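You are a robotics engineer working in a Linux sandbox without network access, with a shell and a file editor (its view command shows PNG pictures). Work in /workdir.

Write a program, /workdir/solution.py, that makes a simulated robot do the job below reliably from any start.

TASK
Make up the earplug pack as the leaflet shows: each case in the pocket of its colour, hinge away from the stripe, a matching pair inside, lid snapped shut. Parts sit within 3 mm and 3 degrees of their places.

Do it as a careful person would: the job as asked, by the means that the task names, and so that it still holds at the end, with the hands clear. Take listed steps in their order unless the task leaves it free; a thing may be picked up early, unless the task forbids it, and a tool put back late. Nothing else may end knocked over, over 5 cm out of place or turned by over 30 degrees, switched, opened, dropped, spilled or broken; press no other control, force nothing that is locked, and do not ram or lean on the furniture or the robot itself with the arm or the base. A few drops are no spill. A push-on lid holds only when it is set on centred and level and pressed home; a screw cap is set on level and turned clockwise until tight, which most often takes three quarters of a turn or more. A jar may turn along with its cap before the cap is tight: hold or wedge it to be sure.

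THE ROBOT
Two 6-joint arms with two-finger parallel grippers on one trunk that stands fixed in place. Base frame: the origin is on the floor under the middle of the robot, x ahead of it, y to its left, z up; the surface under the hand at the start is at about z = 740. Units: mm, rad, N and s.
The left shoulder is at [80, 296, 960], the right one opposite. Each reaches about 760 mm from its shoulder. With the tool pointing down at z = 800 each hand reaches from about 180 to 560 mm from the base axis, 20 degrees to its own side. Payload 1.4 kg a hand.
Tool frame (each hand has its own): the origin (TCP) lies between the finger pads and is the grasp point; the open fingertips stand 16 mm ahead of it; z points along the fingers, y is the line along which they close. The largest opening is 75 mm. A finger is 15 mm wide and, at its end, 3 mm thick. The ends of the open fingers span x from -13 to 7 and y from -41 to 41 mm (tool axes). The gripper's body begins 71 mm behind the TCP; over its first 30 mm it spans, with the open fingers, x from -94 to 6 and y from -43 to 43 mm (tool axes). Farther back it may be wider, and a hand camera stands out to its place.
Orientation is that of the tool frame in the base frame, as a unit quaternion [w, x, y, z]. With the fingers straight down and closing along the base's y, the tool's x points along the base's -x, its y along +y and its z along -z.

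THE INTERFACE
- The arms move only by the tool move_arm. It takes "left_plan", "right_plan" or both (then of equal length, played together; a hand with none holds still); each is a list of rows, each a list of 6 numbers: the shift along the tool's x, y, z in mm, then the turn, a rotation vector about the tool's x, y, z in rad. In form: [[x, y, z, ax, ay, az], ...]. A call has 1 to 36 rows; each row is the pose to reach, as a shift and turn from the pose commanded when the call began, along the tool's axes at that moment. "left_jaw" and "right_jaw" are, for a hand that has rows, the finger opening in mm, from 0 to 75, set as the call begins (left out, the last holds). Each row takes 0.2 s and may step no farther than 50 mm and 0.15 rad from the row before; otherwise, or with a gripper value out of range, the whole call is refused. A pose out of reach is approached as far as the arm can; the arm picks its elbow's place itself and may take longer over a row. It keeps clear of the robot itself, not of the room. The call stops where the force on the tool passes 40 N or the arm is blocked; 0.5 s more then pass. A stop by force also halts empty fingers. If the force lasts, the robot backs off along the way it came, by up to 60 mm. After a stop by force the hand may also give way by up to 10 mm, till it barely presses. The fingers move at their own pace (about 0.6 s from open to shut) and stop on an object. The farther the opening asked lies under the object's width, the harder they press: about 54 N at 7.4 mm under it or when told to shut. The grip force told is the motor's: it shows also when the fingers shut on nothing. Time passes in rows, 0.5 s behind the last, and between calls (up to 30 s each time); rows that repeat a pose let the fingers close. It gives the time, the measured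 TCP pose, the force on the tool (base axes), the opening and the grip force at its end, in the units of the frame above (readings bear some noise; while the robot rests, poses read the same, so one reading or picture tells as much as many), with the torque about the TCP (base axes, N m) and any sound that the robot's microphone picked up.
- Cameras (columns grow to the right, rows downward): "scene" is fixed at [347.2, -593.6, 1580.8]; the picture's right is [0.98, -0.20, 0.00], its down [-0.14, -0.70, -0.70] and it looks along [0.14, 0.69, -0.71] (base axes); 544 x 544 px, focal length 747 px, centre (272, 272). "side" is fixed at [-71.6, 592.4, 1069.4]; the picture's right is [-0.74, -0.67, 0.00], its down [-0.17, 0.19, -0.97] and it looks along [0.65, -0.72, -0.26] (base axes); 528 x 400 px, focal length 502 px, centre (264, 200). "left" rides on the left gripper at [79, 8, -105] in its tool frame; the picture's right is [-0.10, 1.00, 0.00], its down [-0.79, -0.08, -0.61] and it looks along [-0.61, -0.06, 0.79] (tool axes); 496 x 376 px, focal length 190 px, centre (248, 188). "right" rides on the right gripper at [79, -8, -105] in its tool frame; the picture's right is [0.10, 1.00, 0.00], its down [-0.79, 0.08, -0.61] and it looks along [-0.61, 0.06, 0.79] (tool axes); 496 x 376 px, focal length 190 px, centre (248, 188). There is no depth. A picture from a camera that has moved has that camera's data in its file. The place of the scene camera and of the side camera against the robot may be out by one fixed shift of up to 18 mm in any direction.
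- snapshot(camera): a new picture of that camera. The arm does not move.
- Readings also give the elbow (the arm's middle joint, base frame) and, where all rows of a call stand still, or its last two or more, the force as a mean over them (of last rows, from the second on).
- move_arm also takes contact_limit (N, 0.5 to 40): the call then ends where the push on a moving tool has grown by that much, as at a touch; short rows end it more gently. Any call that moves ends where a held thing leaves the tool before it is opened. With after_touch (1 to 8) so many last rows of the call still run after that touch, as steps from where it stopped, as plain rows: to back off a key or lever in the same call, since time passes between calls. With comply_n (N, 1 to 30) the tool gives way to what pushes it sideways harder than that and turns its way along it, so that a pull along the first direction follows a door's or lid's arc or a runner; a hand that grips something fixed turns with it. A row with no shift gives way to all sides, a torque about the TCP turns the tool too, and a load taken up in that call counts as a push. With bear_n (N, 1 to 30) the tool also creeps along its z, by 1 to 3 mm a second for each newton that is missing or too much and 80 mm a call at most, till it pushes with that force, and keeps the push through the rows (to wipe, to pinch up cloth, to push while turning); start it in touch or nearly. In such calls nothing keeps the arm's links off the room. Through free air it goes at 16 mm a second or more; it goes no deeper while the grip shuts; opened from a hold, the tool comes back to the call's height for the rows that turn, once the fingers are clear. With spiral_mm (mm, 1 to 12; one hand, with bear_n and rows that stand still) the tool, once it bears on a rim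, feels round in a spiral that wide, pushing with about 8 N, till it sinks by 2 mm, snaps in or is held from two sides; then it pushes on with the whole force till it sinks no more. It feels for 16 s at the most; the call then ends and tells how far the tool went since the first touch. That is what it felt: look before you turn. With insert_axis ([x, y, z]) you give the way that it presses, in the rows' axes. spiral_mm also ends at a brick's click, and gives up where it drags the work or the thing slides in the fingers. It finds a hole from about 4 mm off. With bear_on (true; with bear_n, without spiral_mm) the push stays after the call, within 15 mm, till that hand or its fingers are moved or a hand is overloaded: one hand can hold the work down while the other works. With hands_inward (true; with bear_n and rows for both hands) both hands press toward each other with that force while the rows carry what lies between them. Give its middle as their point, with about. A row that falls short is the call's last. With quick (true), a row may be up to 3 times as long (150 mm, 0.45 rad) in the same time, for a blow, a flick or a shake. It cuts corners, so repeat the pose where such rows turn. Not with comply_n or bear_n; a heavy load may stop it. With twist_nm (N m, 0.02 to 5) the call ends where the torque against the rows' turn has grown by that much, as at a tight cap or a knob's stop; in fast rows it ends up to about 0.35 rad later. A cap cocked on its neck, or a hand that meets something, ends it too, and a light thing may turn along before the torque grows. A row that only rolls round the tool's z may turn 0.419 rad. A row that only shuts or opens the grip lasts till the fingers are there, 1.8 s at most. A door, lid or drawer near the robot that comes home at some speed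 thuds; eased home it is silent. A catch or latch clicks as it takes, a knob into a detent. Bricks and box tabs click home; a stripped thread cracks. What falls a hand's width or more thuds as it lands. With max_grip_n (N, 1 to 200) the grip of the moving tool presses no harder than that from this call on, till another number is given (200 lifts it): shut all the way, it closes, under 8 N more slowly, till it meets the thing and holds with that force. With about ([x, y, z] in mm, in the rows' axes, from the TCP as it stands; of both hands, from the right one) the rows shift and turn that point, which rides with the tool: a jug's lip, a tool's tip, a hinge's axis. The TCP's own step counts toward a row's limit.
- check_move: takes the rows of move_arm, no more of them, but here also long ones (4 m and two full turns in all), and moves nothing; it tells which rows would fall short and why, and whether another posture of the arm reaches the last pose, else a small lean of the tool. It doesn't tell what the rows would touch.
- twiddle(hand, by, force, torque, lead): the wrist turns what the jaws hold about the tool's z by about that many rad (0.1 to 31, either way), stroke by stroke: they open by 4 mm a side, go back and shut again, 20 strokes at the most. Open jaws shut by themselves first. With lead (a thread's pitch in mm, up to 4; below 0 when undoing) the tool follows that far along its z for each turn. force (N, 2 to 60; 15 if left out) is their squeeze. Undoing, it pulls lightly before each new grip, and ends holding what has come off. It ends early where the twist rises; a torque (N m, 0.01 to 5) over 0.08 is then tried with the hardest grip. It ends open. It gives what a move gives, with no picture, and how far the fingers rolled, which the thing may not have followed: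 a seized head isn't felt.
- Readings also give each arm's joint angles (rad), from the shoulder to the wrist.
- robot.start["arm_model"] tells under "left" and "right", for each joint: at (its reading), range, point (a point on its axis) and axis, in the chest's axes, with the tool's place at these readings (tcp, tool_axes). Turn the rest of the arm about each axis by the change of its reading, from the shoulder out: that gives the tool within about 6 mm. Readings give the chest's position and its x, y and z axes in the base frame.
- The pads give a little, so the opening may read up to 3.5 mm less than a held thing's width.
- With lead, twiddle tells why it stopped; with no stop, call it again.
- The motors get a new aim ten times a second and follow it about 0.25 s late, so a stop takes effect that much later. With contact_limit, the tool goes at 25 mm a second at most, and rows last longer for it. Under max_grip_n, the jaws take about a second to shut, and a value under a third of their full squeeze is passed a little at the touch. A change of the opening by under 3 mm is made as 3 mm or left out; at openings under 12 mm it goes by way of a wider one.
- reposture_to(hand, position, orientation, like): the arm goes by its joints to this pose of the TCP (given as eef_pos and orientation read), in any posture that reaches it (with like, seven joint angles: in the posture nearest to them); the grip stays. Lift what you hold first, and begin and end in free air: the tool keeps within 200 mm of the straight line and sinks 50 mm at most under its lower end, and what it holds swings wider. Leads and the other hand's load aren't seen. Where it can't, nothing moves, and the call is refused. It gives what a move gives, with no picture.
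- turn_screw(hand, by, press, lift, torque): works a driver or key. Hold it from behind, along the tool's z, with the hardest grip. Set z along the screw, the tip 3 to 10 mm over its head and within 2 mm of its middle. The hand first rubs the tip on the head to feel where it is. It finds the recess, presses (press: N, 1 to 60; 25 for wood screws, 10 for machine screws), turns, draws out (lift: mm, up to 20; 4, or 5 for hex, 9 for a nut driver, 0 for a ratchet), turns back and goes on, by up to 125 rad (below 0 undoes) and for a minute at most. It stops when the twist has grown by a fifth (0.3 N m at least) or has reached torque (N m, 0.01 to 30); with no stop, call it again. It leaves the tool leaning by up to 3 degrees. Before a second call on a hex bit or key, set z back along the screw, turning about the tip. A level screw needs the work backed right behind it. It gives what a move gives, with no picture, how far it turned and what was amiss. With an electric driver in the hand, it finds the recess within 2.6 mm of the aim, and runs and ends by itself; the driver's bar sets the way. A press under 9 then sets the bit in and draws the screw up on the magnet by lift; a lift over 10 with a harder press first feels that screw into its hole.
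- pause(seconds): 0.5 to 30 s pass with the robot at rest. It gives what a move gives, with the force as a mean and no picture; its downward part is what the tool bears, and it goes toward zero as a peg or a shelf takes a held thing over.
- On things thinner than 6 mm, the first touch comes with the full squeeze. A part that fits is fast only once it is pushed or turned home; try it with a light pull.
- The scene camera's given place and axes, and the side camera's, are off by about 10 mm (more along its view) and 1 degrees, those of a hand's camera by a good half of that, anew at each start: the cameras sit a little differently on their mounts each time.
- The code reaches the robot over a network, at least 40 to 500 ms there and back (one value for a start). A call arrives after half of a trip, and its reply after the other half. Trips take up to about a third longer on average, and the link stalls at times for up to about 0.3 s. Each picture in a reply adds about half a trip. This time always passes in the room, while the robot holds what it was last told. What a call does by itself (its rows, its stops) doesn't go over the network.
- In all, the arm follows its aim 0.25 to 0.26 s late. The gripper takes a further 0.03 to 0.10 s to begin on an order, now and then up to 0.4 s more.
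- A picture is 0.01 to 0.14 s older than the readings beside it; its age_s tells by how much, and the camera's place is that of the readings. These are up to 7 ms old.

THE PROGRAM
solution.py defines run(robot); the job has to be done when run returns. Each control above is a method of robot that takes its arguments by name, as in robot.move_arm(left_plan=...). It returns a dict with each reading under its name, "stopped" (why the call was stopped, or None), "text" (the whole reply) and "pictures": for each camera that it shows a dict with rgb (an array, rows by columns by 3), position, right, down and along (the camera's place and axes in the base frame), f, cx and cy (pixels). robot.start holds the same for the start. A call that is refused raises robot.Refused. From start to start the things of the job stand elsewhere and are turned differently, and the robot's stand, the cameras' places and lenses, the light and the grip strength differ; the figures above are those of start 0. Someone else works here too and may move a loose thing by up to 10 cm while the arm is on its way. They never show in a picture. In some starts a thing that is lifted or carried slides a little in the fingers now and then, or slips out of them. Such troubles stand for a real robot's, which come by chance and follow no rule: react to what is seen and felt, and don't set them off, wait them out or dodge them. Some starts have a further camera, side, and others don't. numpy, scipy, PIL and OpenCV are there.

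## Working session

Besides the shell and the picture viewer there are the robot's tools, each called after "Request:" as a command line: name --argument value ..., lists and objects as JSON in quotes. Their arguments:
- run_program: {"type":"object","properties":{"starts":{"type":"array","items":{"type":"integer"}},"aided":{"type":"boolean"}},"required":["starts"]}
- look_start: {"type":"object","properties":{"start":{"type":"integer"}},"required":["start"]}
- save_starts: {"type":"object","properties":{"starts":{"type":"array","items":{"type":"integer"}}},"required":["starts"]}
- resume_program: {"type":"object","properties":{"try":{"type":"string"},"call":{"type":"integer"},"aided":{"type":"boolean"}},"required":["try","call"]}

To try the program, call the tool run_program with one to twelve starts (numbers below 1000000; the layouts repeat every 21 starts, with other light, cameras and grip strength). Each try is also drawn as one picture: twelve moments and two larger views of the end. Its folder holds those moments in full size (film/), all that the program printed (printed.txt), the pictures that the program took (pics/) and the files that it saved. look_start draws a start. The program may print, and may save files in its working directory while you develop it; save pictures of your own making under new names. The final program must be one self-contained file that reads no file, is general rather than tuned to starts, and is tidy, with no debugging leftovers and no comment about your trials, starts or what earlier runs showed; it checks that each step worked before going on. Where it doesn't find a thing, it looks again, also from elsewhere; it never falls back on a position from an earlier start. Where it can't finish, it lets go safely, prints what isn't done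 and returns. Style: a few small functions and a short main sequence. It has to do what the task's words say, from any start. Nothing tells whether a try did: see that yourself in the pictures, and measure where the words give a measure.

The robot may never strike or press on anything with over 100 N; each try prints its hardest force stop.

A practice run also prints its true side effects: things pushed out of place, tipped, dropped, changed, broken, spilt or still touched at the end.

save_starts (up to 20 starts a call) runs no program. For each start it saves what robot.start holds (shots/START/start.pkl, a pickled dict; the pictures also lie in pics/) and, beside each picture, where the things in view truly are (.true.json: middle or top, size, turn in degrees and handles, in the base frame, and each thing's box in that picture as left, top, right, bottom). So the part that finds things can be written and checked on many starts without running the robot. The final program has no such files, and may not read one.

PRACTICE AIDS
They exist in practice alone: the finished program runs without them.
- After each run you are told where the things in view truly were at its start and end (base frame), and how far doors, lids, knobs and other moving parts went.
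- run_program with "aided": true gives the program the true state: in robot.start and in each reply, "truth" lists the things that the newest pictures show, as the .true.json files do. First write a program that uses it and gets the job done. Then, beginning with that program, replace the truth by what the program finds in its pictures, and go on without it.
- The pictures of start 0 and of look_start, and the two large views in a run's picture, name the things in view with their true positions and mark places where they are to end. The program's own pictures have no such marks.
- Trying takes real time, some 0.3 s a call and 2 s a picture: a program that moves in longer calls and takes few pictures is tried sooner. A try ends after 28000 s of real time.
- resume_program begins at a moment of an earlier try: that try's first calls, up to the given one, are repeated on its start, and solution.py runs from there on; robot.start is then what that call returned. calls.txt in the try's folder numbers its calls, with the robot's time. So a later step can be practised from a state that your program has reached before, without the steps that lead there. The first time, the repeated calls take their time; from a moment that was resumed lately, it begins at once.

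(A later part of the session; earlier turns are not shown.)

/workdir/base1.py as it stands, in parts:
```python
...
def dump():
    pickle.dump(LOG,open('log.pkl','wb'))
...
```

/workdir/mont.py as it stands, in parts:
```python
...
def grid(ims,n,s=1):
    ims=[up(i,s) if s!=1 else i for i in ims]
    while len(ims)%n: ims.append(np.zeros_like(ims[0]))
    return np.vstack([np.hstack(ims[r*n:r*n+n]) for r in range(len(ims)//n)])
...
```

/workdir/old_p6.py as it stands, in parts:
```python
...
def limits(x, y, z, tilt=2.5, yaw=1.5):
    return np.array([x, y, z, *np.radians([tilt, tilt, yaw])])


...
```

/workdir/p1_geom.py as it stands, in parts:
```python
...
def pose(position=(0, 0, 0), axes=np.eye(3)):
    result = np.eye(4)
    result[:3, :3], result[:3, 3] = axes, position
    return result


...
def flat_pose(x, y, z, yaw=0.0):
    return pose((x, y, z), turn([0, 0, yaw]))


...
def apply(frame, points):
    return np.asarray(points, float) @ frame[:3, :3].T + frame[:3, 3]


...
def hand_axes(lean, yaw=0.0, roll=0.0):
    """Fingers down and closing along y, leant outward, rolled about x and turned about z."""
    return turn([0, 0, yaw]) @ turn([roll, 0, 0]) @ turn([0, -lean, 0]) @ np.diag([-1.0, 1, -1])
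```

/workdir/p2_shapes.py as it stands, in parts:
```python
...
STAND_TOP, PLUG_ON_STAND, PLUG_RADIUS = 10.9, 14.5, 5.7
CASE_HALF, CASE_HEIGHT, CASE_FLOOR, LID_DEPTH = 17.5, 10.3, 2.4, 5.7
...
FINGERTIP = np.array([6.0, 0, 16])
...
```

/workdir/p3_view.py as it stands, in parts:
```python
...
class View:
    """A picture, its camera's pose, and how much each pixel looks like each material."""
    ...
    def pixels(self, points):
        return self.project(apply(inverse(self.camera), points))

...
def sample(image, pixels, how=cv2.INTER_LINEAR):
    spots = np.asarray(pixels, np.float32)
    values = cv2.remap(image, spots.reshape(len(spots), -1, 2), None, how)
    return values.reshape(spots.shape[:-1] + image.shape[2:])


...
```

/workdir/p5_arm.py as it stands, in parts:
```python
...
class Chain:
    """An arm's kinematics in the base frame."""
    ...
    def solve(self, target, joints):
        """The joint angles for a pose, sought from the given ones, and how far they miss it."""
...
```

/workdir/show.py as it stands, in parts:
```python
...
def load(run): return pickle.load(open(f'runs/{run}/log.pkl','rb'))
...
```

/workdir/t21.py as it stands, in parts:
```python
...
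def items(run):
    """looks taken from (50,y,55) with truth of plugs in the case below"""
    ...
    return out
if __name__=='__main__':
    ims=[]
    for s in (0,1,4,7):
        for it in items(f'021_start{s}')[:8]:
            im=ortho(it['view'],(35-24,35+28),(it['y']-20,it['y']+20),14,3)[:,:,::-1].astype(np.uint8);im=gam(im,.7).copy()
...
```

```bash
cd /workdir && for s in 0 1 3 4 7 8; do grep -A7 "^IS_SEATED" runs/021_start$s/log.txt | grep " case (" | sed 's/^ *//; s/ case//; s/TRUE//' | awk -v s=$s '{print s, $0}' | cut -c1-120; done | sort -k9,9 | awk '{ $3=""; print }' | cut -c1-110
```

```text
0 PICK  green (-3.0,0.0,5.9|r0.0 p25.0 y-0.0)
4 PICK  blue (-3.0,0.0,5.9|r0.0 p25.0 y-0.0)
3 yellow  p0.1 y1.3) d[ 0.2 -0.1 0.5] lid 147 sh 0.82 ov 0.44 [35. 28. 3.8] t0 y0
7 yellow  p0.3 y1.2) d[ 0.1 -0.6 0.5] lid 146 sh 0.79 ov 0.61 [35. 28. 3.8] t0 y0
3 green  p0.8 y1.3) d[ 0.1 -0.7 0.6] lid 145 sh 0.80 ov 0.51 [ 36. -28. 3.8] t0 y0
4 green  p-3.2 y0.1) d[ 0.2 -0.2 0.7] lid 0 sh 0.85 ov 0.70 [ 35. -27. 3.8] t0 y0
1 blue  p-3.9 y-0.3) d[ 0.1 -0.4 0.9] lid 0 sh 0.88 ov 0.81 [ 34. -82. 3.8] t0 y0
3 red  p-4.1 y0.0) d[ 0. -0.2 0.9] lid 0 sh 0.86 ov 0.71 [35. 83. 3.8] t0 y0
7 red  p-4.9 y0.2) d[ 0.5 -0.4 0.9] lid 0 sh 0.80 ov 0.81 [35. 82. 3.8] t0 y0
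8 yellow  p-3.5 y0.3) d[ 0.1 -0.5 1.1] lid 0 sh 0.90 ov 0.67 [35. 27. 3.8] t0 y0
3 blue  p-3.5 y0.3) d[ 0.4 -0.1 1.3] lid 0 sh 0.81 ov 0.75 [ 35. -82. 3.8] t0 y0
8 green  p-2.7 y-0.2) d[ 0.1 -0.2 1.3] lid -0 sh 0.86 ov 0.68 [ 35. -28. 3.8] t0 y0
1 yellow  p2.9 y0.7) d[ 0.1 1.2 -2.8] lid -0 sh 0.48 ov 0.24 [33. 29. 3.8] t0 y0
1 red  p2.1 y1.1) d[-1.8 -1. 1. ] lid 146 sh 0.76 ov 0.73 [34. 82. 3.8] t0 y0
3 blue  p2.0 y-1.3) d[-2.9 -0. 2. ] lid 145 sh 0.84 ov 0.77 [ 34. -82. 3.8] t0 y-1
3 yellow  p-2.6 y-0.2) d[-0.5 0.1 1. ] lid 0 sh 0.92 ov 0.69 [34. 28. 3.8] t0 y0
7 blue  p1.1 y-0.5) d[-1.3 0.1 1. ] lid 146 sh 0.81 ov 0.76 [ 34. -83. 3.8] t0 y0
7 green  p-2.1 y-0.3) d[0.3 0.4 1. ] lid -0 sh 0.86 ov 0.75 [ 34. -27. 3.8] t0 y0
8 blue  p-2.9 y0.2) d[-0.5 0.7 1. ] lid 0 sh 0.89 ov 0.79 [ 34. -81. 3.8] t0 y0
0 blue  p-0.6 y-0.3) d[-0.6 -0.5 1.1] lid -0 sh 0.89 ov 0.79 [ 33. -82. 3.8] t0 y0
0 blue  p0.8 y0.5) d[-1.2 -0.4 0.5] lid 146 sh 0.79 ov 0.74 [ 35. -83. 3.8] t0 y0
0 green  p-4.4 y-0.1) d[-0.1 0.5 1.3] lid 0 sh 0.90 ov 0.82 [ 34. -26. 3.8] t0 y0
0 green  p2.0 y0.8) d[-0.4 -0.2 1.7] lid 146 sh 0.83 ov 0.71 [ 37. -27. 3.8] t0 y0
0 red  p2.2 y0.4) d[-2.3 0.2 2.5] lid 146 sh 0.88 ov 0.82 [35. 83. 3.8] t0 y0
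0 red  p-3.5 y0.1) d[-1. 0.2 1.1] lid 0 sh 0.95 ov 0.82 [34. 84. 3.8] t0 y0
0 yellow  p-2.8 y-0.1) d[-1.1 0.4 1.1] lid 0 sh 0.94 ov 0.82 [33. 29. 3.8] t0 y0
0 yellow  p0.4 y0.1) d[-0.5 -0.1 -0.2] lid 146 sh 0.85 ov 0.75 [34. 28. 3.8] t0 y0
1 blue  p1.8 y-1.4) d[-1.8 0.8 1.8] lid 146 sh 0.82 ov 0.83 [ 35. -82. 3.8] t0 y0
1 green  p1.7 y0.6) d[-1.2 0.1 1.5] lid 146 sh 0.75 ov 0.76 [ 35. -27. 3.8] t0 y0
1 green  p-3.5 y0.2) d[0.3 0.1 0.9] lid 0 sh 0.91 ov 0.74 [ 34. -27. 3.8] t0 y0
1 red  p-3.8 y0.4) d[-0.4 0.2 1.1] lid 0 sh 0.88 ov 0.71 [34. 84. 3.8] t0 y0
1 yellow  p0.4 y1.3) d[-0.4 -1. 0.4] lid 147 sh 0.88 ov 0.63 [35. 27. 3.8] t0 y0
3 green  p-0.9 y0.1) d[-0.7 0.5 1.1] lid -0 sh 0.85 ov 0.65 [ 33. -27. 3.8] t0 y0
3 red  p1.0 y0.5) d[-0.9 -0.3 0.9] lid 146 sh 0.80 ov 0.75 [35. 83. 3.8] t0 y-1
4 blue  p1.1 y-1.0) d[-1.3 1.4 1.1] lid 147 sh 0.83 ov 0.79 [ 35. -81. 3.8] t0 y0
4 blue  p-3.0 y-0.1) d[-0.7 -0.4 0.6] lid 0 sh 0.90 ov 0.76 [ 34. -82. 3.8] t0 y0
4 green  p1.2 y-1.4) d[-1.3 0.1 0.9] lid 146 sh 0.75 ov 0.74 [ 34. -28. 3.8] t0 y0
4 red  p1.0 y1.0) d[-0.7 -0.5 0.7] lid 146 sh 0.83 ov 0.51 [35. 83. 3.8] t0 y0
4 red  p-3.7 y0.3) d[0.5 0.4 0.9] lid 0 sh 0.78 ov 0.66 [35. 84. 3.8] t0 y0
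4 yellow  p0.3 y-0.1) d[-0.2 1.6 -0.1] lid -0 sh 0.47 ov 0.44 [34. 28. 3.8] t0 y0
4 yellow  p-0.2 y-1.4) d[0.4 1.3 0.4] lid 147 sh 0.90 ov 0.64 [35. 28. 3.8] t0 y0
7 green  p1.0 y1.2) d[-0.7 -0.1 0.6] lid 146 sh 0.80 ov 0.52 [ 35. -27. 3.8] t0 y0
7 red  p1.3 y1.2) d[-1.9 -0.3 1.2] lid 146 sh 0.81 ov 0.77 [34. 83. 3.8] t0 y0
7 yellow  p-1.1 y-0.2) d[-0.7 -0.4 1.1] lid -0 sh 0.89 ov 0.77 [34. 27. 3.8] t0 y0
8 blue  p1.8 y-0.6) d[-2.1 0.2 1.8] lid 146 sh 0.83 ov 0.80 [ 34. -83. 3.8] t0 y0
8 green  p0.8 y-1.0) d[-0.8 0.2 0.6] lid 146 sh 0.77 ov 0.53 [ 34. -27. 3.8] t0 y-1
8 red  p-4.3 y-0.4) d[-0.1 0. 1.1] lid 0 sh 0.89 ov 0.73 [34. 82. 3.8] t0 y0
8 red  p1.4 y-0.3) d[-0.7 0.3 1.4] lid 146 sh 0.83 ov 0.72 [36. 82. 3.8] t0 y1
8 yellow  p0.3 y-1.9) d[-0.1 -0.4 0.5] lid 146 sh 0.87 ov 0.58 [35. 27. 3.8] t0 y-1
```

```bash
cd /workdir && cat > t23.py <<'E'
from t21 import *
import os
if not os.path.exists('incase.pkl'):
    I=[it for s in (0,1,3,4,7,8) for it in items(f'021_start{s}')]
    for it in I: v=it.pop('view');it['rgb']=v.rgb.astype(np.uint8);it['cam']=v.camera;it['hidden']=v.hidden;it['f']=v.focal;it['c']=v.centre
    pickle.dump(I,open('incase.pkl','wb'))
I=pickle.load(open('incase.pkl','rb'))
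def mk(it):
    v=View(dict(rgb=it['rgb'],f=it['f'],cx=248,cy=188,right=[1,0,0],down=[0,1,0],along=[0,0,1],position=[0,0,0]));v.camera=it['cam'];v.hidden=it['hidden'];return v
def profile(view,casepose):
    ys=np.arange(-15,15.1,.5)
    spots=np.stack(np.meshgrid(np.arange(-9,14,.5),ys,[CASE_FLOOR+1.5*PLUG_RADIUS],indexing='ij'),-1)[:,:,0]
    light=np.log(sample(view.rgb.max(axis=2),view.pixels(apply(casepose,spots)))+3)
    grooves=cv2.morphologyEx(cv2.GaussianBlur(light,(0,0),1),cv2.MORPH_BLACKHAT,np.ones((11,1)))
    return ys,grooves,cv2.blur(grooves.mean(axis=0)[None],(15,1))[0]
if __name__=='__main__':
    ims=[]
    for it in I:
        v=mk(it);P=it['tray']@flat_pose(35,it['y'],3.5)
        ys,g,p=profile(v,P)
        pk=[];q=p.copy();q[np.abs(ys)>11.5]=0
        for _ in range(2):
            k=q.argmax();pk.append((ys[k],round(float(q[k]),3)));q[np.abs(ys-ys[k])<10]=0
        print(it['run'][-1],it['n'],it['colour'][:3],sorted([round(u[1]+it['case'][1]-P[1,3],1) for u in it['plugs']]),pk)
        ims.append(up(np.clip(g[::-1,::-1]*400,0,255).astype(np.uint8)[...,None].repeat(3,2),2))
    cv2.imwrite('v/a.png',grid(ims,8))
E
rm -f v/a.png; python t23.py | sed 's/np.float64//g'
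```

```text
0 141 red [(6.5)] [((6.0), 0.154), ((-11.5), 0.022)]
0 161 red [(-6.7), (6.3)] [((-7.0), 0.185), ((6.0), 0.161)]
0 179 yel [(3.4)] [((3.5), 0.25), ((-11.5), 0.014)]
0 208 yel [(-8.7), (4.3)] [((-8.5), 0.318), ((4.0), 0.312)]
0 232 gre [(5.6)] [((5.5), 0.374), ((-11.5), 0.011)]
0 258 gre [(-4.5), (11.5)] [((11.5), 0.419), ((-5.5), 0.408)]
0 306 blu [(-10.1), (7.9)] [((-10.0), 0.156), ((7.5), 0.15)]
1 144 red [(1.2)] [((3.0), 0.237), ((-11.5), 0.018)]
1 214 red [(-8.0), (4.0)] [((-8.0), 0.259), ((3.5), 0.237)]
1 236 yel [(6.6)] [((7.0), 0.34), ((-3.0), 0.011)]
1 299 gre [(4.4)] [((5.0), 0.306), ((-5.0), 0.007)]
1 317 gre [(-6.4), (7.6)] [((-6.0), 0.306), ((7.5), 0.294)]
1 351 blu [(7.9)] [((7.0), 0.19), ((-3.0), 0.01)]
1 381 blu [(-7.3), (7.7)] [((7.0), 0.219), ((-6.5), 0.198)]
3 154 red [(6.8)] [((7.5), 0.133), ((-2.5), 0.011)]
3 174 red [(-6.1), (9.9)] [((-5.5), 0.164), ((10.0), 0.133)]
3 230 yel [(7.8)] [((7.5), 0.175), ((-2.5), 0.006)]
3 272 yel [(-7.4), (7.6)] [((-6.5), 0.202), ((7.5), 0.189)]
3 319 gre [(7.2)] [((7.5), 0.244), ((-2.5), 0.012)]
3 369 gre [(-5.9), (10.1)] [((-5.5), 0.444), ((10.5), 0.439)]
3 411 blu [(7.1)] [((7.0), 0.327), ((-11.5), 0.008)]
3 431 blu [(-7.2), (6.8)] [((-7.0), 0.352), ((7.0), 0.346)]
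4 156 red [(6.6)] [((6.5), 0.166), ((-11.5), 0.009)]
4 175 red [(-7.6), (7.4)] [((8.0), 0.097), ((-6.5), 0.092)]
4 203 yel [(1.6)] [((2.0), 0.143), ((-8.0), 0.006)]
4 492 gre [(9.6)] [((10.0), 0.142), ((0.0), 0.014)]
4 514 gre [(-7.1), (10.9)] [((10.5), 0.149), ((-7.0), 0.137)]
4 532 blu [(5.9)] [((6.0), 0.092), ((-4.0), 0.014)]
7 140 red [(7.5)] [((7.0), 0.156), ((-3.0), 0.012)]
7 162 red [(-6.7), (7.3)] [((-6.5), 0.187), ((7.5), 0.158)]
7 191 yel [(6.4)] [((6.0), 0.244), ((-11.5), 0.008)]
7 214 yel [(-8.7), (6.3)] [((6.0), 0.23), ((-8.0), 0.212)]
7 236 gre [(7.8)] [((7.5), 0.308), ((-11.5), 0.01)]
7 257 gre [(-7.3), (10.7)] [((-8.0), 0.204), ((10.0), 0.196)]
7 284 blu [(6.8)] [((6.0), 0.174), ((-4.0), 0.005)]
7 304 blu [(-6.5), (6.5)] [((-6.5), 0.185), ((6.5), 0.169)]
8 133 red [(7.5)] [((7.0), 0.173), ((-3.0), 0.019)]
8 157 red [(-5.5), (8.5)] [((8.5), 0.202), ((-5.5), 0.189)]
8 184 yel [(7.2)] [((7.5), 0.213), ((-5.5), 0.006)]
8 215 yel [(-8.1), (6.9)] [((7.5), 0.243), ((-7.0), 0.232)]
8 240 gre [(9.5)] [((9.0), 0.317), ((-11.5), 0.013)]
8 263 gre [(-8.4), (8.6)] [((-8.0), 0.295), ((8.5), 0.289)]
8 312 blu [(6.5)] [((6.0), 0.225), ((-4.0), 0.011)]
8 334 blu [(-7.3), (7.7)] [((-7.0), 0.242), ((6.5), 0.226)]
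```

View /workdir/v/a.png

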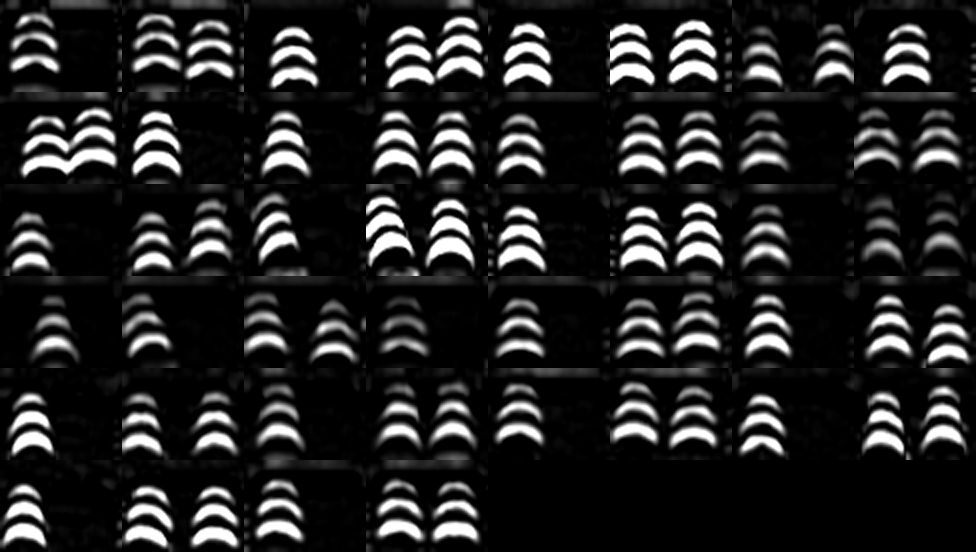

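```bash
cd /workdir
cat > t24.py <<'E'
from dev import *
exec(open('p5_arm.py').read())
s=pickle.load(open('shots/0/start.pkl','rb'))
for side in ('left','right'):
    ch=Chain(s['arm_model'][side],s['chest position'])
    for y in (162,112,57,2,-52,-102,-152):
        if side=='right': y=-y
        o=[]
        for lean in (10,15,20,25,30,35):
            q,m=ch.solve(pose((537,y,767),hand_axes(np.radians(lean)))@pose(-FINGERTIP),np.array([0,.6,1.5,.7,1.57,0]));o.append(f'{q[2]:.2f}' if m<.5 else ' -- ')
        p=[]
        for lean in (30,37,42,47):
            q,m=ch.solve(pose((430,y,765),hand_axes(np.radians(lean)))@pose(-FINGERTIP),np.array([0,.6,1.5,.7,1.57,0]));p.append(f'{q[2]:.2f}/{q[3]:.2f}' if m<.5 else ' -- ')
        print(side,y,o,p)
    print(ch.limits.T);break
E
python t24.py; grep -h "^PICK.*plug" runs/021_start*/log.txt | sed 's/.* p\([0-9]*\)\..*/\1/' | sort | uniq -c; grep -c "^PICK" runs/021_start*/log.txt
```

```text
left 162 ['0.93', '1.15', '1.32', '1.48', '1.62', '1.74'] ['2.14/0.04', '2.27/-0.17', '2.36/-0.33', '2.44/-0.50']
left 112 ['0.72', '0.99', '1.19', '1.35', '1.50', '1.63'] ['2.02/0.12', '2.15/-0.08', '2.24/-0.23', '2.32/-0.39']
left 57 [' -- ', '0.68', '0.96', '1.15', '1.32', '1.45'] ['1.86/0.22', '1.99/0.03', '2.07/-0.10', '2.15/-0.25']
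left 2 [' -- ', ' -- ', '0.50', '0.84', '1.05', '1.22'] ['1.65/0.35', '1.78/0.17', '1.86/0.04', '1.94/-0.10']
left -52 [' -- ', ' -- ', ' -- ', ' -- ', '0.60', '0.87'] ['1.39/0.50', '1.53/0.33', '1.62/0.20', '1.70/0.07']
left -102 [' -- ', ' -- ', ' -- ', ' -- ', ' -- ', ' -- '] ['1.06/0.69', '1.23/0.50', '1.34/0.38', '1.43/0.25']
left -152 [' -- ', ' -- ', ' -- ', ' -- ', ' -- ', ' -- '] ['0.39/1.04', '0.80/0.75', '0.95/0.60', '1.07/0.47']
[[-2.58 -1.54  0.3  -1.54  0.03 -2.06]
 [ 3.02  2.06  3.05  1.54  3.11  2.06]]
     38 25
      9 30
      8 35
runs/021_start0/log.txt:13
runs/021_start1/log.txt:14
runs/021_start3/log.txt:13
runs/021_start4/log.txt:17
runs/021_start7/log.txt:12
runs/021_start8/log.txt:12
```

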